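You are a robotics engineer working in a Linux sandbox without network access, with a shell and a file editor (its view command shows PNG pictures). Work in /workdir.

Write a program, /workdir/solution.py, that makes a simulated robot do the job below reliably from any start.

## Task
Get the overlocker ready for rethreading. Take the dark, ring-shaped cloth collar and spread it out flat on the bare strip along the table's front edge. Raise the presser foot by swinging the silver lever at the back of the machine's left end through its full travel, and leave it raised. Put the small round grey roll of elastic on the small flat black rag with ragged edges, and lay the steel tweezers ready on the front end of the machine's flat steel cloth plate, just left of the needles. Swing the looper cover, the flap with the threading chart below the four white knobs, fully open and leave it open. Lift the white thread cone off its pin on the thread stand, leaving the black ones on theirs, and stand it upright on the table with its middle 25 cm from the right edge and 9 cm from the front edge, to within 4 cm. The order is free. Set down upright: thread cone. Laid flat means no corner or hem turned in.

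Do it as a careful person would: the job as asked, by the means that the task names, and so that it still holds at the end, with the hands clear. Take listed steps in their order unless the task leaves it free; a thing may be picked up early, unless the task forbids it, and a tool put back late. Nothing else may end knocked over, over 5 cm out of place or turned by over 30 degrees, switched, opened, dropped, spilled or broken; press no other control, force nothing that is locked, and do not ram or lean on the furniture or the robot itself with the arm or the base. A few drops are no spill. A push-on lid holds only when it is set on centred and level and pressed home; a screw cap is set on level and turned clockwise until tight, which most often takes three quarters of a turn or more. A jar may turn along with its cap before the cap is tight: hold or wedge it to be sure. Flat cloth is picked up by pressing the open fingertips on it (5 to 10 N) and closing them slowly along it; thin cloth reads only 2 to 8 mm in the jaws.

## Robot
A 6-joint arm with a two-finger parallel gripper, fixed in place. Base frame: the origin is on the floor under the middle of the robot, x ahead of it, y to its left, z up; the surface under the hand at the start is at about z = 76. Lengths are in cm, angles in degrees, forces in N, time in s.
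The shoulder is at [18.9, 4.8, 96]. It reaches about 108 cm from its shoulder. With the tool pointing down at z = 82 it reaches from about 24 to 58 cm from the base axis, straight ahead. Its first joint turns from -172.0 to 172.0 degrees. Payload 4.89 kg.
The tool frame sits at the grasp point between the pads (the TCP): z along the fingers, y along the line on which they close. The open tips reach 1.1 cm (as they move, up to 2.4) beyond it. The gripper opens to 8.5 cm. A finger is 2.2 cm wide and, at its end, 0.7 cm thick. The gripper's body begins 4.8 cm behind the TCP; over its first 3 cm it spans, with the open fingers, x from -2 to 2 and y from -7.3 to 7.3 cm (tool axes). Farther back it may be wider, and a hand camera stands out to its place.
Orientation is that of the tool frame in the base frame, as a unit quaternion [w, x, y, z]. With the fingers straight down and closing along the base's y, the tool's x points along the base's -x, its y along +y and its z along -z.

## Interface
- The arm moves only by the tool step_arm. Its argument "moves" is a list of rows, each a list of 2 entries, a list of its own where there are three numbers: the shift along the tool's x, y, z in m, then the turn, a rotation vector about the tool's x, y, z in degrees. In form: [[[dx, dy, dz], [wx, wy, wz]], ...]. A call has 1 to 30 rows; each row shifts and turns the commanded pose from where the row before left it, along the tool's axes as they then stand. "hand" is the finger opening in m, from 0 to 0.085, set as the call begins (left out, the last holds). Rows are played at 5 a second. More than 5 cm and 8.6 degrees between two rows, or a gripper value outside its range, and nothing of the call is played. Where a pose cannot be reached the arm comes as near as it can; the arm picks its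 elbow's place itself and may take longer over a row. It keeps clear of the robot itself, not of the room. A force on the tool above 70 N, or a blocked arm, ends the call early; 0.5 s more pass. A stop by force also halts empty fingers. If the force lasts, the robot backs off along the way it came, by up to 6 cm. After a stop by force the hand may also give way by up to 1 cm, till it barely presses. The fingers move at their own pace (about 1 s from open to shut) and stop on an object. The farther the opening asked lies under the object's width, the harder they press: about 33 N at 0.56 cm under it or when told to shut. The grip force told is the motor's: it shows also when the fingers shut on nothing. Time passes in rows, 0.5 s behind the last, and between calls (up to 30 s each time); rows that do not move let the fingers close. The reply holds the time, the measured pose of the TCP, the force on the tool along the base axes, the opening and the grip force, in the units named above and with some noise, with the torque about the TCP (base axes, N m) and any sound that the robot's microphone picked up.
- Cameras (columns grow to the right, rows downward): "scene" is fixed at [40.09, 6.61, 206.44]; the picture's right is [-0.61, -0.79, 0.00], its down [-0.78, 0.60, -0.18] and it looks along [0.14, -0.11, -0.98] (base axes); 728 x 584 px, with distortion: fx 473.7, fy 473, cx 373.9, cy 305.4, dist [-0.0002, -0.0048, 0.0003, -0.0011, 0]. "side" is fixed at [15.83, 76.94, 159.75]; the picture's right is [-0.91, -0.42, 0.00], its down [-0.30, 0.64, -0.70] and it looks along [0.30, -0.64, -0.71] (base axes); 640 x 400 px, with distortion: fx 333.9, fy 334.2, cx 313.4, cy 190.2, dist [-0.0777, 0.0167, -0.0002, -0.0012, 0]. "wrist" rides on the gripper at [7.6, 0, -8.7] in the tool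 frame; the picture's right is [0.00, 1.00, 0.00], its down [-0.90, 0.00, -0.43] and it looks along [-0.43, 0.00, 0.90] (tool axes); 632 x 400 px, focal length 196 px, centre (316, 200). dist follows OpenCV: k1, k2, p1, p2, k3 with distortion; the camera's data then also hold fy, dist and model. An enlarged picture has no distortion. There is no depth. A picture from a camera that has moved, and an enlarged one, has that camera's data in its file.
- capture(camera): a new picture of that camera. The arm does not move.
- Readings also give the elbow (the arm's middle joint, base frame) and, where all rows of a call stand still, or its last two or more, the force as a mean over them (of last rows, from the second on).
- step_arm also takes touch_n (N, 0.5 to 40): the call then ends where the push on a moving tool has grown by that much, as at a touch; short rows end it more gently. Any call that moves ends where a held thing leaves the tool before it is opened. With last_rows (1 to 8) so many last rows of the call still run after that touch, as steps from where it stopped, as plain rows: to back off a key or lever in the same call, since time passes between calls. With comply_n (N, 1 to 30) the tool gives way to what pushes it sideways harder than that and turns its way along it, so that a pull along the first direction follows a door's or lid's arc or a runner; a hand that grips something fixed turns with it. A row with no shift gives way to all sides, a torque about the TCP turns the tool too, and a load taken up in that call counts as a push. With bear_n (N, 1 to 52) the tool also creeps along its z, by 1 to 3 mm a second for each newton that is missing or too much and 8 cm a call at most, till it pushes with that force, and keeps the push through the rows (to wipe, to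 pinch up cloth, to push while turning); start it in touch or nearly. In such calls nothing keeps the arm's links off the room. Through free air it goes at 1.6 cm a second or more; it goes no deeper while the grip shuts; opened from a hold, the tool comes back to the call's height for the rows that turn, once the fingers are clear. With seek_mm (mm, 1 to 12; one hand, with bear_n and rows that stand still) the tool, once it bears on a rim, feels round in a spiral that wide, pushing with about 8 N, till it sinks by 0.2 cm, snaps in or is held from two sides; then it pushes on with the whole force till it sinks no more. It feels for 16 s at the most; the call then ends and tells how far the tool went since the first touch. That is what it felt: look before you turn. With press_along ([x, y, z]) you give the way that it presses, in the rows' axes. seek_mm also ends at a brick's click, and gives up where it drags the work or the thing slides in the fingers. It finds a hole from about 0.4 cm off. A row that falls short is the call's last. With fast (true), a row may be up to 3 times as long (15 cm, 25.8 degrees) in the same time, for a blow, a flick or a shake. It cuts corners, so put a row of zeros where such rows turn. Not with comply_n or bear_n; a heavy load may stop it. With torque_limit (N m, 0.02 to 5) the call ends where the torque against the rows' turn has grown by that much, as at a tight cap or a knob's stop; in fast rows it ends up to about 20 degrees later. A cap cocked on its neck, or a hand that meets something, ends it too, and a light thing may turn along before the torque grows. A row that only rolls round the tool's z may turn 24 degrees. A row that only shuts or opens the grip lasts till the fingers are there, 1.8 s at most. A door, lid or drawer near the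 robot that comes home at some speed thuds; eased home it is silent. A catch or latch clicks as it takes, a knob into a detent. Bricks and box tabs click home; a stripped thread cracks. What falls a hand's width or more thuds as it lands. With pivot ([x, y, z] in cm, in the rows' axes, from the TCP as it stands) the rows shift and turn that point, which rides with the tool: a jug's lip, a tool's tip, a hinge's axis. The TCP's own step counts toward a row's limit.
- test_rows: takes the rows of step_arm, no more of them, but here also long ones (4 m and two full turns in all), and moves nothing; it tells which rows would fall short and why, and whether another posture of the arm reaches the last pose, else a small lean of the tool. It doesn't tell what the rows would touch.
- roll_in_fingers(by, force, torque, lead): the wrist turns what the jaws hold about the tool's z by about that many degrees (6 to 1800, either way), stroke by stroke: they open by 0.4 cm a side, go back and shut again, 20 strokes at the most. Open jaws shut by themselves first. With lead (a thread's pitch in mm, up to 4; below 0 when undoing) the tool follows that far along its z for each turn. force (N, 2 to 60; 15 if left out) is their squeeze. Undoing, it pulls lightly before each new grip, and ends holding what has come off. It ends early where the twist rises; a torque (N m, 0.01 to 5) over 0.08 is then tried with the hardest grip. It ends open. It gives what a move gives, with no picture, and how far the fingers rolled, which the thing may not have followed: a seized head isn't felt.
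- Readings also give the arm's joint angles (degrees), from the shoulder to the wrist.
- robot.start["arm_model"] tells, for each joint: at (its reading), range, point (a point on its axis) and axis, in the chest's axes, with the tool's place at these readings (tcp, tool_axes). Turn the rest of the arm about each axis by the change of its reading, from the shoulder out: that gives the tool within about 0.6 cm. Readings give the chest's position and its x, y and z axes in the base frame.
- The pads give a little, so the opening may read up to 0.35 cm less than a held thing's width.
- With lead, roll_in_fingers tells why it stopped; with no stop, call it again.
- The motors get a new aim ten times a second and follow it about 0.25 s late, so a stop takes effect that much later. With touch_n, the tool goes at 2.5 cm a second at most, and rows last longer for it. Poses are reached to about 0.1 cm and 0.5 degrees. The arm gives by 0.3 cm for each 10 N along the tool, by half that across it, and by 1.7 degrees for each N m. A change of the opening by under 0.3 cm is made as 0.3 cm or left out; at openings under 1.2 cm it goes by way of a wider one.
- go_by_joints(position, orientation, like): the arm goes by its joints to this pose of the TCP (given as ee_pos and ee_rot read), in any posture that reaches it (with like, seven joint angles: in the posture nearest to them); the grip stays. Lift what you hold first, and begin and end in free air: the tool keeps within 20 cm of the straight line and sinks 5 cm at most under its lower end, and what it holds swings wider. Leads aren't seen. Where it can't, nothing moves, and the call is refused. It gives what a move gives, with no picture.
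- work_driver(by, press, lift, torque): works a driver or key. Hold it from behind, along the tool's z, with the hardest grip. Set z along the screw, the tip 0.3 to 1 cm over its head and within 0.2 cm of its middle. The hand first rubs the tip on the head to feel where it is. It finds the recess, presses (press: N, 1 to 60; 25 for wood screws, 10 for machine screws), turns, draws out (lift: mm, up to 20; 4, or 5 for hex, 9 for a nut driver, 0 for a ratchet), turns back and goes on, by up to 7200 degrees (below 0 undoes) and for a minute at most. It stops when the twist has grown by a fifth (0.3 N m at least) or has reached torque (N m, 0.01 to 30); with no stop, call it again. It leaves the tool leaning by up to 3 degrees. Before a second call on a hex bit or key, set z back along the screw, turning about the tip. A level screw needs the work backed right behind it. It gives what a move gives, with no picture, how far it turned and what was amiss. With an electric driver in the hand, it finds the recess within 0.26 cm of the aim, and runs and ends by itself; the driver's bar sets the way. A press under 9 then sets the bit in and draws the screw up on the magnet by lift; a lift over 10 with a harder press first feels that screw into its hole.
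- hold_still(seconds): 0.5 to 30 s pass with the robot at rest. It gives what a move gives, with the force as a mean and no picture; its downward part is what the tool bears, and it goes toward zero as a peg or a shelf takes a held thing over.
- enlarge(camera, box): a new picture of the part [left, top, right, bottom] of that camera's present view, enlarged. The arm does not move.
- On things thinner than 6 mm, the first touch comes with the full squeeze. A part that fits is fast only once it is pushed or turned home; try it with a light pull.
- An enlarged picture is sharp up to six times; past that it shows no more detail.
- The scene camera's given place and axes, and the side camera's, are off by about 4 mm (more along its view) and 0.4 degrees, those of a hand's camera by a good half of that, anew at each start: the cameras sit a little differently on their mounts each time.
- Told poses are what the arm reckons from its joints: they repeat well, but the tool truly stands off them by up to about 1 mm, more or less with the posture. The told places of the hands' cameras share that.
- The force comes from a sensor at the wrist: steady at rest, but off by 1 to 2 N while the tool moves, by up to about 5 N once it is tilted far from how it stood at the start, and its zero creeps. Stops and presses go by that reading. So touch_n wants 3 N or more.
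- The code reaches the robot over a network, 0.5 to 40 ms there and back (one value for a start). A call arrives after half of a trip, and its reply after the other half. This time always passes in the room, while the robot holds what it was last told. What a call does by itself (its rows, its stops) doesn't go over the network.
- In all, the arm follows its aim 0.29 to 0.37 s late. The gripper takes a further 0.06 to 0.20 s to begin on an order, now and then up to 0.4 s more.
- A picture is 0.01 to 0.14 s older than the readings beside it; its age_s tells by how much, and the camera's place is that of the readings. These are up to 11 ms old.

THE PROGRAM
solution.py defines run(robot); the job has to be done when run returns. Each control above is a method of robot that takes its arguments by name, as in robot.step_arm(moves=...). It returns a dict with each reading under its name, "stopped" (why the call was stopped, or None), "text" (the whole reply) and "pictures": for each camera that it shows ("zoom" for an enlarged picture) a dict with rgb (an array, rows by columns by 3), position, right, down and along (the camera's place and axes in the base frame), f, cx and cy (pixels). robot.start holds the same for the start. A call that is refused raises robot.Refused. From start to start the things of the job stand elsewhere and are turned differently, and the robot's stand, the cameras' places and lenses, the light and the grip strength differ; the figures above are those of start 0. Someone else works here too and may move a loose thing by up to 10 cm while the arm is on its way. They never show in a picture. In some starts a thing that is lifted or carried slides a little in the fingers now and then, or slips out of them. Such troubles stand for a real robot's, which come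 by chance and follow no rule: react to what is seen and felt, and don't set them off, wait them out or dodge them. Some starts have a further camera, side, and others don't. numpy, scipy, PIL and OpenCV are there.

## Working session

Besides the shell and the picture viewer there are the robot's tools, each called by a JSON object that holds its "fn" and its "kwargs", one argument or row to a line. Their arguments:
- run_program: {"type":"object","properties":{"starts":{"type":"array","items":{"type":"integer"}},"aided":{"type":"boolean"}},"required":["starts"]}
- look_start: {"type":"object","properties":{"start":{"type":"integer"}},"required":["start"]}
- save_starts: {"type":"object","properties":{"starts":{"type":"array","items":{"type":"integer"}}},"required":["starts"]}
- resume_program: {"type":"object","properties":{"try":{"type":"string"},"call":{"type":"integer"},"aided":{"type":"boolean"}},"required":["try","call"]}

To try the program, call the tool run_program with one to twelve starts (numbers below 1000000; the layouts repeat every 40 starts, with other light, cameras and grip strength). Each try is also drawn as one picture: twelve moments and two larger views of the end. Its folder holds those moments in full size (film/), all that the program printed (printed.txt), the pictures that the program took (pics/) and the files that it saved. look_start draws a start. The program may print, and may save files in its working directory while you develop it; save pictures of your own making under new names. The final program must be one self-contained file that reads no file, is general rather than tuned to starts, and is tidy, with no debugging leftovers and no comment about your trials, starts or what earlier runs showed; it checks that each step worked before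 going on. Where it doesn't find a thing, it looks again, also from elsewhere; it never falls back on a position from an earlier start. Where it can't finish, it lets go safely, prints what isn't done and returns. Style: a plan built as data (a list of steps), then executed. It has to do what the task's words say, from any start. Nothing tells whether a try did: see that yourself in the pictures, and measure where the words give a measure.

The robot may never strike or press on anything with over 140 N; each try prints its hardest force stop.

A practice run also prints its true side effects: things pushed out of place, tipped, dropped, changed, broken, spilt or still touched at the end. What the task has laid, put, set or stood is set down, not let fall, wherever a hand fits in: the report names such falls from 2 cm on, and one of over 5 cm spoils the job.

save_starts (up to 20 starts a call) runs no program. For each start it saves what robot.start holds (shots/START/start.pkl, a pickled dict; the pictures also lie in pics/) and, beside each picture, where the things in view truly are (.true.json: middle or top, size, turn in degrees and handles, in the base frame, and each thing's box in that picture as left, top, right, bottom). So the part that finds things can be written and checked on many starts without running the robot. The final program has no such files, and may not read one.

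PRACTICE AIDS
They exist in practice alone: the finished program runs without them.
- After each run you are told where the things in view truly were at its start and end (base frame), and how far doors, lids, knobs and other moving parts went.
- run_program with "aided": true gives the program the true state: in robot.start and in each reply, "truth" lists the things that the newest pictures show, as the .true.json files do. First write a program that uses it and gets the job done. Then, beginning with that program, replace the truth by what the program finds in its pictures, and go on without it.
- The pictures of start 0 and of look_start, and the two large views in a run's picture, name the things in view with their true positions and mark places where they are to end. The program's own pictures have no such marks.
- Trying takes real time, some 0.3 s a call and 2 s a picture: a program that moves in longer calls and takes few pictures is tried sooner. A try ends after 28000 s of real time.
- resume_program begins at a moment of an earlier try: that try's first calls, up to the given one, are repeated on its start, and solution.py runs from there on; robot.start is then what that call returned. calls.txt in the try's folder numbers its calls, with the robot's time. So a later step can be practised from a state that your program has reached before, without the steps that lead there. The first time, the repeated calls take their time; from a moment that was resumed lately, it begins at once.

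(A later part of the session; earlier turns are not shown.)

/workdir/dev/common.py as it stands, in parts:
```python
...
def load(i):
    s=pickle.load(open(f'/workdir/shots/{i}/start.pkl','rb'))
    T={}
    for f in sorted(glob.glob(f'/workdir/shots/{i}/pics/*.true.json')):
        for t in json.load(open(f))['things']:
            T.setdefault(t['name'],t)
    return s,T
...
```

```bash
cd /workdir; cat dev/common.py; cat dev/kin.py; cat dev/e7.py dev/e8.py
```

```text
import pickle, json, glob, os, numpy as np, cv2
def load(i):
    s=pickle.load(open(f'/workdir/shots/{i}/start.pkl','rb'))
    T={}
    for f in sorted(glob.glob(f'/workdir/shots/{i}/pics/*.true.json')):
        for t in json.load(open(f))['things']:
            T.setdefault(t['name'],t)
    return s,T
def table_pose(T):
    """(yaw, t): base = Rz(yaw) @ model + t ; model = start-0 base coords"""
    t=T['sewing table front']; a=np.radians(t['yaw']+90)
    R=Rz(a); return a, np.array(t['top'])-R@np.array([35.5,-9,76.])
def Rz(a):
    c,s=np.cos(a),np.sin(a); return np.array([[c,-s,0],[s,c,0],[0,0,1.]])
def to_model(T,p):
    a,t=table_pose(T); return (np.asarray(p,float)-t)@Rz(a)
def cam(f):
    c=json.load(open(f[:-4]+'.json'))
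    for k in ('position','right','down','along'): c[k]=np.array(c[k])
    c['rgb']=cv2.imread(f)[:,:,::-1].copy(); return c
def ray(c,u,v):
    x=(u-c['cx'])/c['f']; y=(v-c['cy'])/c.get('fy',c['f'])
    if 'dist' in c:
        x,y=cv2.undistortPoints(np.array([[[x,y]]],float),np.eye(3),np.array(c['dist'],float))[0,0]
    d=c['right']*x+c['down']*y+c['along']; return d/np.linalg.norm(d)
def proj(c,P):
    P=np.atleast_2d(np.asarray(P,float))-c['position']; z=P@c['along']; x=P@c['right']/z; y=P@c['down']/z
    if 'dist' in c:
        k1,k2,p1,p2,k3=c['dist']; r=x*x+y*y; g=1+k1*r+k2*r*r+k3*r**3
        x,y=x*g+2*p1*x*y+p2*(r+2*x*x), y*g+p1*(r+2*y*y)+2*p2*x*y
    return np.c_[c['cx']+c['f']*x,c['cy']+c.get('fy',c['f'])*y]
def tri(rays):
    A=np.zeros((3,3));b=np.zeros(3)
    for o,d in rays:
        M=np.eye(3)-np.outer(d,d);A+=M;b+=M@o
    p=np.linalg.solve(A,b)
    return p,[round(float(np.linalg.norm(np.cross(p-o,d))),2) for o,d in rays]
def ortho(c,x0,x1,y0,y1,z,res,M=np.eye(3),t=np.zeros(3),grid=0):
    """top view, +x up, +y left"""
    xs=np.arange(x1,x0,-res); ys=np.arange(y1,y0,-res)
    X,Y=np.meshgrid(xs,ys,indexing='ij'); P=np.c_[X.ravel(),Y.ravel(),np.full(X.size,z)]@M.T+t
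    uv=proj(c,P).reshape(*X.shape,2).astype(np.float32)
    im=cv2.remap(np.ascontiguousarray(c['rgb'][:,:,::-1]),uv[...,0],uv[...,1],cv2.INTER_LINEAR)
    if grid:
        for x in np.arange(np.ceil(x0/grid)*grid,x1,grid):
            r=int(round((x1-x)/res)); im[min(r,len(im)-1),::4]=(0,0,255); cv2.putText(im,'%g'%x,(0,r),0,0.4,(0,0,255))
        for y in np.arange(np.ceil(y0/grid)*grid,y1,grid):
            r=int(round((y1-y)/res)); im[::4,min(r,im.shape[1]-1)]=(0,0,255); cv2.putText(im,'%g'%y,(r,12),0,0.4,(0,0,255))
    return im
import numpy as np
from scipy.spatial.transform import Rotation as Rot
from common import *
from lib0 import frame, unit, DOWN
# UR5e in base frame; joints (j1,j2,j3,j4,j5,j6) degrees as in the readings (third entry dropped)
def rot(a,t):
    a=np.asarray(a,float); K=np.array([[0,-a[2],a[1]],[a[2],0,-a[0]],[-a[1],a[0],0]]); return np.eye(3)+np.sin(t)*K+(1-np.cos(t))*K@K
LIM=np.array([[-170,170],[-95,112],[2,164],[-66,273],[-170,170],[-175,175]],float)
def fk(q):
    q=np.radians(q); o=np.array([6,0,96.]); f=np.array([np.cos(q[0]),np.sin(q[0]),0]); l=np.array([-f[1],f[0],0]); up=np.array([0,0,1.])
    d=lambda a: f*np.sin(a)+up*np.cos(a)
    sh=o+13.8*l; e0=sh+42.5*d(q[1]); e=e0-13.1*l; w1=e+39.2*d(q[1]+q[2]); w2=w1+12.7*l
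    a=q[1]+q[2]-q[3]+np.pi/2; ax=d(a); wc=w2+10*ax
    z=l*np.cos(q[4])+d(a+np.pi/2)*np.sin(q[4])
    return dict(o=o,sh=sh,e0=e0,e=e,w1=w1,w2=w2,wc=wc,z=z,ax=ax,l=l,tcp=wc+24.2*z)
def ik(p,R,wrist=1):
    z=R[:,2]; wc=np.asarray(p,float)-24.2*z-[6,0,96]
    r=np.hypot(wc[0],wc[1])
    if r<13.5: return None
    q1=np.arctan2(wc[1],wc[0])-np.arcsin(13.4/r); f=np.array([np.cos(q1),np.sin(q1),0]); l=np.array([-f[1],f[0],0])
    q5=wrist*np.arccos(np.clip(z@l,-1,1)); ax=wrist*np.cross(z,l); 
    n=np.linalg.norm(ax)
    if n<1e-6: return None
    ax/=n
    w=wc-10*ax; u,v=w@f,w[2]; D=np.hypot(u,v)
    c=(D*D-42.5**2-39.2**2)/(2*42.5*39.2)
    if abs(c)>1: return None
    q3=np.arccos(c); q2=np.arctan2(u,v)-np.arctan2(39.2*np.sin(q3),42.5+39.2*c)
    a=np.arctan2(ax@f,ax[2]); q4=q2+q3-a+np.pi/2
    q4=(np.degrees(q4)+76.5)%360-76.5
    x0=-ax; q6=np.arctan2(np.cross(x0,R[:,0])@z,x0@R[:,0])
    return np.array([np.degrees(q1),np.degrees(q2),np.degrees(q3),q4,np.degrees(q5),np.degrees(q6)])
def seg(a,b,r,n=None):
    n=n or int(np.linalg.norm(b-a)/2)+2
    return np.c_[np.linspace(a,b,n),np.full(n,r)]
def arm_spheres(q):
    k=fk(q); l=k['l']
    return dict(upper=seg(k['sh'],k['e0'],5.6),elbow=seg(k['e0']+2*l,k['e'],6.2),fore=seg(k['e'],k['w1'],4.4),
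      w1=seg(k['w1']-2*l,k['w2'],4.6),w2=seg(k['w2']-2.5*k['ax'],k['wc'],4.6),w3=seg(k['wc']-2.5*k['z'],k['wc']+9*k['z'],4.6))
def hand_spheres(p,R,op=8.5):
    S=[]
    for z in (-13,-11): S.append([0,0,z,4.0])
    for y in (-2,0,2): S+= [[0,y,-8.5,3.0]]
    h=op/2
    for s in (-1,1):
        S+=[[0,s*(2.9+h*.55),-7,2.0],[0,s*(2.5+h*.65),-5,2.0],[0,s*(h+1.5),-3,1.5]]
    for y in (-3,0,3): S+=[[8.0,y,-10,1.9]]
    S+=[[5,0,-11.5,1.8]]
    S=np.array(S,float); S[:,:3]=S[:,:3]@R.T+p
    return S
BOX=dict(table=[22,120,-70,52,70,76],body=[68.7,82.5,-40,-14,76,99.3],head=[68.7,82.5,-14,-7.8,87.5,99.3],nub=[68,70,-9.5,-7.5,88,90.5],
  plate=[61.5,86,-14.5,0,76,82.5],knobs=[64,69,-31,-18.4,92.2,95.2],guide=[66,69,-34,-13,96.5,99],cover=[66.3,69,-30.6,-15.6,78,89.5],
  orange=[89,106,-24,-3,76,85],wheel=[71,79,-43.5,-40,83,91],lampbase=[74,80,-38,-30,99,101.5],lever=[82,84,-9,-1.8,94.3,95.7],foot=[65,80,-12.8,-10.5,82,84.5])
CAP=dict(lamp=([68.2,-15,108.6],[62.8,-10.5,108.6],2.4),neck=([69.2,-16,108.5],[75,-24,107],0.8),neck2=([75,-24,107],[77,-31,101],0.8),screw=([75.8,-11,99],[75.8,-11,102],0.8),
  rod=([72,-48.4,115],[84,-43.8,115],0.5),block=([84.6,-41.5,116],[84.6,-41.5,117],2),rod2=([85,-40,115],[91,-27,115],0.5),
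  cone=([78.2,-57.4,94],[78.2,-57.4,103],2.3),pin=([78.2,-57.4,94],[78.2,-57.4,106.8],0.3),
  cone2=([93,-56,94],[93,-56,104],2.3),pole=([98,-48,76],[98,-48,140],1.2))
CYL=dict(dish=(78.2,-57.4,6.3,90.5,92.3),dish2=(93,-56,6.3,90.5,92.3))
def clear(S,skip=()):
    P,r=S[:,:3],S[:,3]; best=(99,None)
    for n,b in BOX.items():
        if n in skip: continue
        d=np.linalg.norm(np.maximum(0,np.maximum(np.array(b[0::2])-P,P-np.array(b[1::2]))),axis=1)-r; best=min(best,(d.min(),n))
    for n,(a,b,rr) in CAP.items():
        if n in skip: continue
        a=np.array(a,float);b=np.array(b,float); t=np.clip((P-a)@(b-a)/((b-a)@(b-a)),0,1)
        d=np.linalg.norm(P-a-t[:,None]*(b-a),axis=1)-r-rr; best=min(best,(d.min(),n))
    for n,(x,y,rr,z0,z1) in CYL.items():
        if n in skip: continue
        d=np.hypot(np.maximum(0,np.hypot(P[:,0]-x,P[:,1]-y)-rr),np.maximum(0,np.maximum(z0-P[:,2],P[:,2]-z1)))-r; best=min(best,(d.min(),n))
    return best
LAY=sorted(set((round(float(table_pose(load(i)[1])[0]),4),*np.round(table_pose(load(i)[1])[1][:2],1).tolist()) for i in range(40)))
def check(lay,p,R,op=8.5,skip=(),wrist=1):
    a,tx,ty=lay; M=Rz(a); t=np.array([tx,ty,0]); q=ik(M@np.asarray(p,float)+t,M@R,wrist)
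    if q is None: return None,(-99,'reach'),None
    lim=np.min(np.minimum(q-LIM[:,0],LIM[:,1]-q))
    best=(99,'')
    for n,S in arm_spheres(q).items():
        S=S.copy(); S[:,:3]=(S[:,:3]-t)@M; d,o=clear(S,[s for s in skip if s!='table']); best=min(best,(round(float(d),1),n+'-'+o))
    d,o=clear(hand_spheres(np.asarray(p,float),R,op),skip)
    return q,best,(round(float(d),1),o)
def report(p,R,op=8.5,skip=(),verbose=False):
    out=[check(l,p,R,op,skip) for l in LAY]
    if verbose:
        for l,o in zip(LAY,out): print('   ',l,None if o[0] is None else np.round(o[0]),o[1])
    ok=[o for o in out if o[0] is not None]
    if not ok: return 'unreachable'
    Q=np.array([o[0] for o in ok])
    return 'miss %d arm %s hand %s j3 %.0f..%.0f j4 %.0f..%.0f j5 %.0f..%.0f j6 %.0f..%.0f'%(len(out)-len(ok),min(o[1] for o in ok),ok[0][2],Q[:,2].min(),Q[:,2].max(),Q[:,3].min(),Q[:,3].max(),Q[:,4].min(),Q[:,4].max(),Q[:,5].min(),Q[:,5].max())
def lean(az,tilt,xs=-1):
    """fingers point toward azimuth az, tilted from vertical; closing axis level; xs=-1: camera under/behind, +1: above/ahead"""
    a,t=np.radians(az),np.radians(tilt); h=np.array([np.cos(a),np.sin(a),0]); 
    return frame(h*np.sin(t)+np.array([0,0,-np.cos(t)]),xs*(h*np.cos(t)+np.array([0,0,np.sin(t)])))
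if __name__=='__main__':
    print(ik([31.81,-30.96,117.28],DOWN)); print(ik([50,-24,92],frame([1,0,-1],[-1,0,0])), '[-63.5, 4.8, 0.0, 143.2, 172.0, 50.9, -55.0]')
    print(fk(ik([50,-24,92],frame([1,0,-1],[-1,0,0])))['tcp']); print(LAY)
    print('collar')
    for az,t in [(0,0),(-45,15),(-45,25),(-45,35),(0,20),(0,30),(-90,20),(-90,30),(-20,25)]:
        print(az,t,report([66.5,-4,84.5],lean(az,t),3,('plate',)),'|',report([66.5,-4,94],lean(az,t),0,('plate',))[:40])
    print('tweezers')
    for az,t in [(0,0),(-45,25),(0,20),(0,30),(0,40),(-90,20),(-90,30),(-20,25)]:
        print(az,t,report([65,-6,85],lean(az,t),3,('plate',)),'|',report([65,-6,90],lean(az,t),0,('plate',))[:40])
    print('lever')
    for az,t in [(0,0),(-45,15),(-45,25),(-45,35),(0,20),(0,30),(-90,20),(-90,30),(-20,25)]:
        print(az,t,report([83,-3,99],lean(az,t),0,('lever',)),'|',report([83,-4,93],lean(az,t),0,('lever',))[:70])
    print('cover')
    for az,t in [(0,30),(0,45),(0,60),(0,75),(0,90)]:
      for xs in (-1,1):
        print(az,t,xs,report([64,-27,90],lean(az,t,xs),0,('cover',)),'|',report([55,-27,82],lean(az,t,xs),0,('cover',))[:70])
    print('cone')
    for az,t in [(0,0),(-30,30),(-30,45),(-30,60),(-30,75),(-30,90),(-45,60),(-45,75),(-45,90),(0,60),(0,90)]:
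        print(az,t,report([78.2,-57.4,101],lean(az,t),6,('cone','pin')),'|',report([78.2,-57.4,117],lean(az,t),5,('cone','pin'))[:70],'|',report([31,-45,85],lean(az,t),5)[:100])
def find(A,name,c):
    r=wzoom(A,A.b(c),10)
    return [t for t in r['truth'] if t['name']==name][0]
def grasp_low(A,c,R,op):
    tilt=np.degrees(np.arccos(min(1,-R[2,2]))); low=1.1*np.sin(np.radians(tilt))
    p=np.array([c[0],c[1],76+low+0.15])-2.4*R[:,2]
    A.mv((p+6*UP,R),hand=op/100); A.mv((p+1*UP,R),step=1.5); A.mv((p,R),step=0.4,touch_n=4)
    A.hold(4,hand=0.0); return p
def run(robot):
    A=X(robot); T={t['name']:t for t in robot.start['truth']}
    A.mv(([45,-24,105],DOWN)); A.mv(([56,-27,92],DOWN)); A.wrist([57,-27,76],8,'',('tweezers',))
    # roll
    c=A.m(T['elastic roll']['centre']); p=grasp_low(A,c,DOWN,6)
    A.mv((p+4*UP,DOWN),([50,-40,82.5],DOWN),([60.3,-47.2,82],DOWN),step=2.5); A.mv(([60.3,-47.2,77.5],DOWN),step=0.4,touch_n=3)
    A.hold(3,hand=0.055); A.mv(([60.3,-47.2,86],DOWN),([52,-35,90],DOWN)); A.wrist([60,-47,76],8,'',('elastic roll','rag'))
    # collar out of the way
    A.mv(([45,-10,100],DOWN)); A.quiet=True
    R=lean(0,30); p=pinch(A,[62.5,-6.2,82.6],R,2.4,[50,-5,100])
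    A.mv((p+[-1,1,5],R),(p+[-5,3,13],R),step=1.5); lay(A,-1,[36,22,76],15,17,shots=False); top2(A,[36,22,76],'collar'); A.quiet=False
    # tweezers
    c=A.m(T['tweezers']['centre']); az=T['tweezers']['yaw']; R=lean(az,25)
    A.mv(([48,-20,95],R)); p=grasp_low(A,c,R,2.0); A.wrist(c,6,'',('tweezers',))
    A.mv((p+4*UP,R),step=1.5); R2=lean(-25,25); g=np.array([67,-6,82.5+0.46+0.15])-2.4*R2[:,2]
    A.mv(([48,-15,84],R2),(g+[-13,6,2.5],R2),step=3); A.wrist(A.now()[0],8,'',('tweezers',)); A.mv((g+[0,0,2],R2),step=2); A.mv((g-0.6*UP,R2),step=0.3,touch_n=3)
    A.hold(3,hand=0.025); A.mv((g-R2[:,2]*3+UP*2,R2),step=1); A.mv((g+[-10,5,6],R2)); A.wrist([67,-6,82.5],8,'',('tweezers',))
    # lever
    R=lean(-90,10); A.mv(([60,8,104],R),([83,2,104],R),hand=0.0)
    def pad(a,r=6.2,h=0.5):
        a=np.radians(a); return np.array([83.1,-9+r*np.cos(a)+h*np.sin(a),95-r*np.sin(a)+h*np.cos(a)])-2.4*R[:,2]
    A.mv((pad(-15),R),step=2); A.wrist([83,-3,95],5,'',('foot lifter lever',))
    for a in (0,10,20,30,36,42,48):
        L=A.mv((pad(a),R),step=0.4,touch_n=12); L=A.hold(2)
        if L['force'][2]>20: break
    print(L['text'][-200:]); A.wrist([83,-3,92],5,'',('foot lifter lever',))
    A.mv((A.now()[0]+[0,2,2],R),([83,2,104],R),step=1.5); A.wrist([83,-3,92],6,'',('foot lifter lever',))
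    A.mv(([60,8,104],R),([48,-10,100],DOWN))
    # cover
    R=lean(0,55); 
    def tab(a,R,dx=-0.25,dz=11.35):
        a=np.radians(a); f=np.array([66.4+dx*np.cos(a)-dz*np.sin(a),-26.8,77.7+dz*np.cos(a)+dx*np.sin(a)])
        return f+1.1*R[:,0]-2.3*R[:,2]
    A.mv((tab(0,R)+[-6,0,0],R),hand=0.05); A.wrist([66,-27,89],5,'',('looper cover',))
    A.mv((tab(0,R)+[-1.5,0,0.6],R),step=2);A.mv((tab(0,R)+[1.0,0,0.6],R),step=0.3,touch_n=4); p=A.now()[0]; d=p-[0.3,0,0]-tab(0,R); print('offset',d)
    A.mv((p-[0.3,0,0],R)); A.hold(4,hand=0.02); A.wrist([66,-27,89],5,'',('looper cover',))
    for a in (3,6,10,20,30,40):
        ca,sa=np.cos(np.radians(a)),np.sin(np.radians(a))
        A.mv((tab(a,R,-0.25+d[0]-0.5*a/40,11.35+d[2]),R),step=0.5); A.hold(2)
    A.wrist([60,-27,86],6,'',('looper cover',))
    A.hold(3,hand=0.05); A.mv((A.now()[0]+[-8,0,8],R),step=2); A.wrist([60,-24,84],10,'',('looper cover',)); A.side([62,-24,84],12,'',())
def run(robot):
    A=X(robot)
    A.mv(([45,-24,105],DOWN))
    R=lean(0,58)
    def cov(a,u,n):
        a=np.radians(a); return np.array([66.4+n*np.cos(a)-u*np.sin(a),-26.8,77.7+u*np.cos(a)+n*np.sin(a)])
    tab=lambda a,n: cov(a,11.45,n)+1.1*R[:,0]-2.3*R[:,2]
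    A.mv((tab(0,-5),R),hand=0.05)
    A.mv((tab(0,-1.2),R),step=2);A.mv((tab(0,1),R),step=0.3,touch_n=4); n=(A.now()[0]-tab(0,0))[0]-0.2; print('n',n)
    A.mv((tab(0,n),R)); A.hold(4,hand=0.02)
    A.mv(*[(tab(a,n-0.5*a/40),R) for a in range(3,34,3)],step=0.5); A.hold(2); A.wrist([60,-27,86],6,'',('looper cover',))
    A.hold(3,hand=0.05); A.mv((A.now()[0]+[-3,0,4],R),step=2)
    R=lean(0,40); rim=lambda a,deep: cov(a,11.7,2.4)-1.1*R[:,0]+(deep-2.4)*R[:,2]
    A.mv((rim(27,-2),R),hand=0.0); A.mv((rim(27,1.3),R),step=0.5,touch_n=5); A.side([62,-24,84],12,'',('looper cover',))
    for a in (40,50,60,70,76,80,84,88):
        L=A.mv((rim(a,1.3),R),step=0.5,touch_n=12); A.hold(2)
        if L['stopped']: break
    A.side([62,-24,84],12,'',('looper cover',))
    A.mv((A.now()[0]+[0.5,0,1.5],R),(A.now()[0]+[-4,0,9],R),step=1.5); A.wrist([60,-24,80],10,'',('looper cover',))
    c=np.array([78.2,-57.4,100]); R=lean(-25,68); z=R[:,2]
    A.mv(([48,-40,102],lean(-10,50)),(c-z*9,R),hand=0.08); A.wrist(c,11,'',('part-used thread cone',))
    A.mv((c-z*0.5,R),step=1,touch_n=5); A.hold(6,hand=0.03); A.hold(3); A.side(c,14,'',('part-used thread cone',)); 
    p=A.now()[0]
    for dz in (2,8,16.5): A.mv((p+dz*UP,R),step=1.5); A.hold(2)
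    A.side(c+UP*10,16,'',('part-used thread cone',)); A.wrist(A.now()[0],11,'',())
    A.mv((p+[-14,0,16.5],R),step=2); A.hold(2); A.side(A.now()[0],20,'',('part-used thread cone','cone thread'))
    R2=lean(-80,68); g=np.array([31,-45,84])-R2[:,2]*0.5
    A.mv(([50,-55,98],lean(-45,68)),(g+4*UP,R2),step=2.5); A.hold(2); A.side(g,14,'',('part-used thread cone','cone thread'),cam='scene')
    A.mv((g-1*UP,R2),step=0.4,touch_n=3); A.hold(4,hand=0.075); A.mv((g-R2[:,2]*7,R2),step=1.5); A.wrist(g,11,'',('part-used thread cone','cone thread'))
```

```bash
cd /workdir; cat dev/e10.py dev/e11.py dev/e12.py; cat dev/showlog.py dev/showfirst.py dev/mont.py; ls runs/018_start8 runs/018_start8/*; python -c "
import json
d=json.load(open('/workdir/shots/0/pics/000_scene.true.json'))
print(d.keys())
for t in d['things']:
    if t['name'] in ('collar','sewing table front','rag','tweezers','elastic roll','part-used thread cone'): print(t)
"
```

```text
def run(robot):
    A=X(robot); A.quiet=True; A.tr=lambda *a:None; rng=np.random.default_rng(A.id); log=[]
    j1=A.m([6,0,0]); c=[38,22 if j1[1]<5 else 30]
    var={8:(62.2,-6.3,2.4,None),10:(62.2,-7.3,2.2,None),13:(62.2,-6.3,2.4,'v'),16:(62.2,-7.3,2.2,'y')}[A.id]
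    A.mv(([45,-5,112],DOWN))
    R=lean(0,30); p=pinch(A,[var[0],var[1],82.6],R,var[2],[50,-5,100]); g=A.last['opening']
    A.mv((p+[-1,1,5],R),(p+[-5,3,13],R),step=1.5)
    lay2(A,-1,c,16,1.5,var[2],shk=var[3],shots=True); S=see(A,c); act=dict(first=var,grip=g)
    for it in range(14):
        print(it,act,'-> err %.1f open %.2f top %.1f area %.0f'%(S['err'],S['open'],S['top'],S['area']),'t',A.last['clock']); log.append((act,S))
        pickle.dump(log,open('log.pkl','wb'))
        P,N=outline(S); flat=S['err']<1.3
        if flat:
            which=rng.choice(['c1','c3','narrow','wide']); C=S['C'][:,:2]
            t={'c1':C[1],'c3':C[3],'narrow':(C[1]+C[2])/2,'wide':(C[0]+C[3])/2}[which]; i=np.argmin(np.linalg.norm(P-t,axis=1))
        else:
            which='tip'; r=np.linalg.norm(P-S['mid'],axis=1); i=np.argmax(r+rng.normal(0,0.4,len(r)))
        inset=float(rng.choice([0.5,1.5])); op=2.4; shk=rng.choice([None,'v','y']) if not flat else None
        q=P[i]-N[i]*inset; p,R,s,g=pinch2(A,q,N[i],op); n=np.r_[N[i],0]
        act=dict(which=str(which),inset=inset,shk=shk,grip=g); S['q']=q; S['n']=N[i]
        A.mv((p-n*1+UP*6,R),(p-n*3+UP*19,R),step=3)
        lay2(A,s,c,16,1.5,op,shk=shk,shots=True); S=see(A,c)
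    log.append((act,S)); pickle.dump(log,open('log.pkl','wb'))
    print(act,'-> err %.1f open %.2f top %.1f area %.0f'%(S['err'],S['open'],S['top'],S['area']))
def rec(log,act,S):
    log.append((act,S)); pickle.dump(log,open('log.pkl','wb'))
    open('log.txt','a').write('%d %s -> err %.1f open %.2f top %.1f area %.0f\n'%(len(log)-1,act,S['err'],S['open'],S['top'],S['area']))
def slide(A,q,d,L,bear=5,step=1.5):
    R,s=yawR(d); p=np.array([q[0],q[1],78.6])
    A.mv((p+1.8*UP,R),hand=0.0); A.mv((p-1*UP,R),step=0.5,touch_n=3)
    A.mv((A.now()[0]+np.r_[d,0]*L,R),step=step,bear_n=bear); A.mv((A.now()[0]+4*UP,R))
def run(robot):
    A=X(robot,8); A.quiet=True; A.tr=lambda *a:None; log=[]; S=see(A,[38,22]); rec(log,{},S)
    # slide away from c1, pressing the far band
    C=S['C'][:,:2]; d=unit([1,0.35]); q=C[2]*0.6+C[3]*0.4-d*1.5; S['q']=q; S['n']=d
    slide(A,q,d,5); S=see(A,S['mid']+d*5); rec(log,{'a':'slide'},S)
    for k in range(2):
        C=S['C'][:,:2]; d=unit([-0.3,1]); q=(C[0]+C[3])/2-d*1.5; S['q']=q; S['n']=d
        slide(A,q,d,8,step=3); S=see(A,S['mid']+d*8); rec(log,{'a':'slide'},S)
    # pinch the far band, lift a little and drag
    for h in (2,5):
        C=S['C'][:,:2]; e=unit(C[3]-C[2]); n=np.array([e[1],-e[0]]); n*=np.sign(n@(C[2]-S['mid'])); q=C[2]*0.6+C[3]*0.4-n*1.3; S['q']=q; S['n']=n
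        p,R,s,g=pinch2(A,q,n,2.4); d=np.array([0,-1.,0]); R2=yawR([0,1])[0]
        from scipy.spatial.transform import Rotation as Rr
        A.mv((p+UP*h+np.r_[n,0]*h,R),step=1.5)
        a=np.arctan2(np.cross(n,d[:2]),n@d[:2]); R2=Rz(a)@R if abs(a)<2.3 else R
        A.mv(([40,p[1]-6,p[2]+h],R2),([38,p[1]-14,p[2]+h],R2),([38,p[1]-14-h,p[2]+0.7],R2),step=2)
        A.mv((A.now()[0]-2*UP,R2),step=0.4,touch_n=4); A.hold(3,bear_n=4,hand=0.024); A.mv((A.now()[0]+4*UP,R2))
        S=see(A,[38,p[1]-10-h]); rec(log,{'a':'drag','h':h,'grip':g},S)
V={}
for i in (8,10,13): V[i]=dict(c=(65.3,-5.7),az=30,tilt=38,op=2.4,yaw=0,k=1.3)
for i in (16,18,23): V[i]=dict(c=(65.8,-6.5),az=30,tilt=38,op=2.2,yaw=0,k=1.3)
for i in (25,26,27): V[i]=dict(c=(62.2,-7.2),az=0,tilt=30,op=2.2,yaw=-35,k=1.3)
for i in (28,29,33): V[i]=dict(c=(62.2,-7.2),az=0,tilt=30,op=2.2,yaw=0,k=0.9)
def run(robot):
    A=X(robot); A.quiet=True; A.tr=lambda *a:None; log=[]; v=V[A.id]; c=[38,22]
    A.mv(([45,-5,112],DOWN))
    R=lean(v['az'],v['tilt']); p=pinch(A,[*v['c'],82.6],R,v['op'],[50,-5,98]); g=A.last['opening']
    A.mv((p+[-1.5,0.5,4],R),(p+[-8,2,11],R),step=1.5)
    lay3(A,-1,c,16,v['k'],v['op'],v['yaw']); rec(log,dict(v,grip=g),see(A,c))
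import sys,pickle,cv2,numpy as np
rows=[]; cols=int(sys.argv[1])
tiles=[]
for d in sys.argv[2:]:
    L=pickle.load(open(f'/workdir/runs/{d}/log.pkl','rb'))
    for k,(a,S) in enumerate(L):
        im=(255*(S['im'][:,:,::-1]/255.)**0.5).astype(np.uint8).copy()
        px=lambda p:tuple(int(v) for v in ((np.array(p[:2])-S['o'])/0.1)[::-1])
        for i,c in enumerate(S['C']): cv2.putText(im,str(i),px(c),0,0.4,(0,255,0),1)
        if 'q' in S: cv2.arrowedLine(im,px(S['q']),px(S['q']+2*S['n']),(0,0,255),1,tipLength=0.3); cv2.circle(im,px(S['q']),2,(0,0,255),-1)
        cv2.putText(im,'%d e%.1f g%.2f %s'%(k,S['err'],a.get('grip',0),a.get('shk') or ''),(2,12),0,0.4,(200,0,0),1); tiles.append(im)
    while len(tiles)%cols: tiles.append(tiles[0]*0)
cv2.imwrite('/workdir/dev/m.png',np.vstack([np.hstack(tiles[k:k+cols]) for k in range(0,len(tiles),cols)]))
import sys,pickle,cv2,glob,numpy as np
tiles=[]; n=int(sys.argv[2]) if len(sys.argv)>2 else 3
ds=sorted(glob.glob(f'/workdir/runs/{sys.argv[1]}_start*'),key=lambda d:int(d.split('start')[1]))
for d in ds:
    try: a,S=pickle.load(open(d+'/log.pkl','rb'))[0]
    except Exception: continue
    print(d.split('/')[-1],open(d+'/log.txt').read().strip())
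    im=(255*(S['im'][:,:,::-1]/255.)**0.5).astype(np.uint8).copy()
    px=lambda p:tuple(int(v) for v in ((np.array(p[:2])-S['o'])/0.1)[::-1])
    for i,c in enumerate(S['C']): cv2.putText(im,str(i),px(c),0,0.4,(0,255,0),1)
    cv2.putText(im,'%s e%.1f g%.2f'%(d.split('start')[1],S['err'],a.get('grip',0)),(2,12),0,0.45,(200,0,0),1)
    fs=sorted(glob.glob(d+'/pics/*zoom.png'))[:n]
    tiles.append(np.hstack([cv2.resize(cv2.resize((255*(cv2.imread(f)/255.)**0.5).astype(np.uint8),(640,400))[:,120:520],(250,250),interpolation=cv2.INTER_AREA) for f in fs]+[im]))
cols=max(1,8//(n+1))
while len(tiles)%cols: tiles.append(tiles[0]*0)
cv2.imwrite('/workdir/dev/m.png',np.vstack([np.hstack(tiles[k:k+cols]) for k in range(0,len(tiles),cols)]))
import sys, cv2, numpy as np
# mont.py out cols scale [r]file...
out=sys.argv[1]; cols=int(sys.argv[2]); H=int(sys.argv[3])
ims=[]
for f in sys.argv[4:]:
    rot=f.startswith('r:'); f=f[2:] if rot else f
    im=cv2.imread(f)
    if rot: im=im[::-1,::-1].copy()
    s=H/im.shape[0]; im=cv2.resize(im,None,fx=s,fy=s,interpolation=cv2.INTER_CUBIC if s>1 else cv2.INTER_AREA)
    cv2.putText(im,f.split('/')[-1][:-4],(4,14),0,0.45,(0,255,255),1)
    ims.append(im)
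W=max(i.shape[1] for i in ims); H=max(i.shape[0] for i in ims)
ims=[cv2.copyMakeBorder(i,0,H-i.shape[0],0,W-i.shape[1],0) for i in ims]
while len(ims)%cols: ims.append(np.zeros_like(ims[0]))
cv2.imwrite(out,np.vstack([np.hstack(ims[k:k+cols]) for k in range(0,len(ims),cols)]))
runs/018_start8/calls.txt
runs/018_start8/film.png
runs/018_start8/log.pkl
runs/018_start8/log.txt
runs/018_start8/printed.txt
runs/018_start8/solution.py

runs/018_start8:
calls.txt
film
film.png
log.pkl
log.txt
pics
printed.txt
solution.py

runs/018_start8/film:
00_0s.png
01_7s.png
02_7s.png
03_14s.png
04_14s.png
05_21s.png
06_21s.png
07_26s.png
08_26s.png
09_32s.png
10_32s.png
11_33s.png

runs/018_start8/pics:
000_scene.json
000_scene.png
000_side.json
000_side.png
000_wrist.json
000_wrist.png
012_zoom.json
012_zoom.png
015_zoom.json
015_zoom.png
018_zoom.json
018_zoom.png
025_zoom.json
025_zoom.png
dict_keys(['time_s', 'things'])
{'name': 'collar', 'centre': [63.3, -1.9, 80.2], 'corners': [[68.8, 2.4, 76.3], [59.6, 2.1, 78.9], [59.6, -7.6, 80.0], [66.8, -6.6, 82.6]], 'top_z': 82.8, 'own_corners': [[61.8, 0.7, 76.1], [60.1, -6.4, 77.1], [66.8, -6.6, 82.6], [68.8, 2.4, 76.3]], 'lies_open': 0.67, 'box': [328, 279, 376, 323]}
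{'name': 'sewing table front', 'top': [35.5, -9.0, 76.0], 'size': [114.0, 25.0], 'yaw': -90.0}
{'name': 'elastic roll', 'centre': [51.1, -24.2, 76.6], 'size': [4.0, 4.0, 1.2], 'yaw': 83.0, 'tilt': 0, 'foot_top_z': [76.0, 77.2], 'box': [435, 283, 449, 298]}
{'name': 'rag', 'centre': [60.2, -47.3, 76.2], 'corners': [[65.9, -54.8, 76.1], [64.4, -40.1, 76.1], [58.2, -38.6, 76.1], [55.3, -53.9, 76.2]], 'top_z': 76.6, 'own_corners': [[58.2, -38.6, 76.1], [55.3, -53.9, 76.2], [65.9, -54.8, 76.1], [64.4, -40.1, 76.1]], 'lies_open': 1.0, 'box': [455, 189, 512, 242]}
{'name': 'tweezers', 'centre': [42.6, -24.4, 76.4], 'size': [13.7, 0.7, 0.8], 'yaw': -69.0, 'tilt': 0, 'foot_top_z': [76.0, 76.8], 'box': [450, 293, 473, 336]}
{'name': 'part-used thread cone', 'centre': [78.2, -57.4, 98.4], 'size': [4.6, 4.6, 12.8], 'yaw': -30.0, 'tilt': 0, 'foot_top_z': [92.0, 104.8], 'box': [475, 89, 501, 130]}
```

View /workdir/start0/pics/000_side.png

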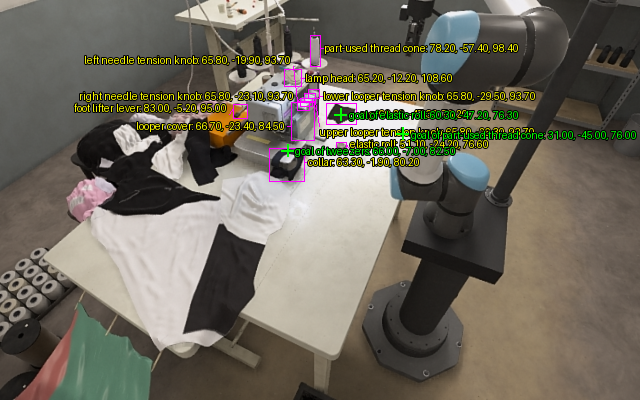

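```bash
cd /workdir; python dev/showfirst.py 018 3; cp dev/m.png dev/m2.png; python dev/showlog.py 8 016_start16 016_start10
```

```text
018_start8 0 {'c': (65.3, -5.7), 'az': 30, 'tilt': 38, 'op': 2.4, 'yaw': 0, 'k': 1.3, 'grip': 0.21} -> err 12.0 open 0.75 top 78.3 area 89
018_start10 0 {'c': (65.3, -5.7), 'az': 30, 'tilt': 38, 'op': 2.4, 'yaw': 0, 'k': 1.3, 'grip': 0.16} -> err 12.7 open 0.67 top 78.7 area 78
018_start13 0 {'c': (65.3, -5.7), 'az': 30, 'tilt': 38, 'op': 2.4, 'yaw': 0, 'k': 1.3, 'grip': 0.25} -> err 8.5 open 0.86 top 78.5 area 100
018_start25 0 {'c': (62.2, -7.2), 'az': 0, 'tilt': 30, 'op': 2.2, 'yaw': -35, 'k': 1.3, 'grip': 0.17} -> err 9.8 open 0.58 top 80.5 area 70
018_start26 0 {'c': (62.2, -7.2), 'az': 0, 'tilt': 30, 'op': 2.2, 'yaw': -35, 'k': 1.3, 'grip': 0.22} -> err 4.1 open 0.87 top 79.0 area 103
018_start27 0 {'c': (62.2, -7.2), 'az': 0, 'tilt': 30, 'op': 2.2, 'yaw': -35, 'k': 1.3, 'grip': 0.2} -> err 3.7 open 1.00 top 78.3 area 121
018_start28 0 {'c': (62.2, -7.2), 'az': 0, 'tilt': 30, 'op': 2.2, 'yaw': 0, 'k': 0.9, 'grip': 0.21} -> err 6.4 open 0.94 top 78.6 area 105
018_start29 0 {'c': (62.2, -7.2), 'az': 0, 'tilt': 30, 'op': 2.2, 'yaw': 0, 'k': 0.9, 'grip': 0.21} -> err 7.3 open 0.80 top 78.7 area 97
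018_start33 0 {'c': (62.2, -7.2), 'az': 0, 'tilt': 30, 'op': 2.2, 'yaw': 0, 'k': 0.9, 'grip': 0.21} -> err 7.4 open 0.80 top 78.7 area 97
```

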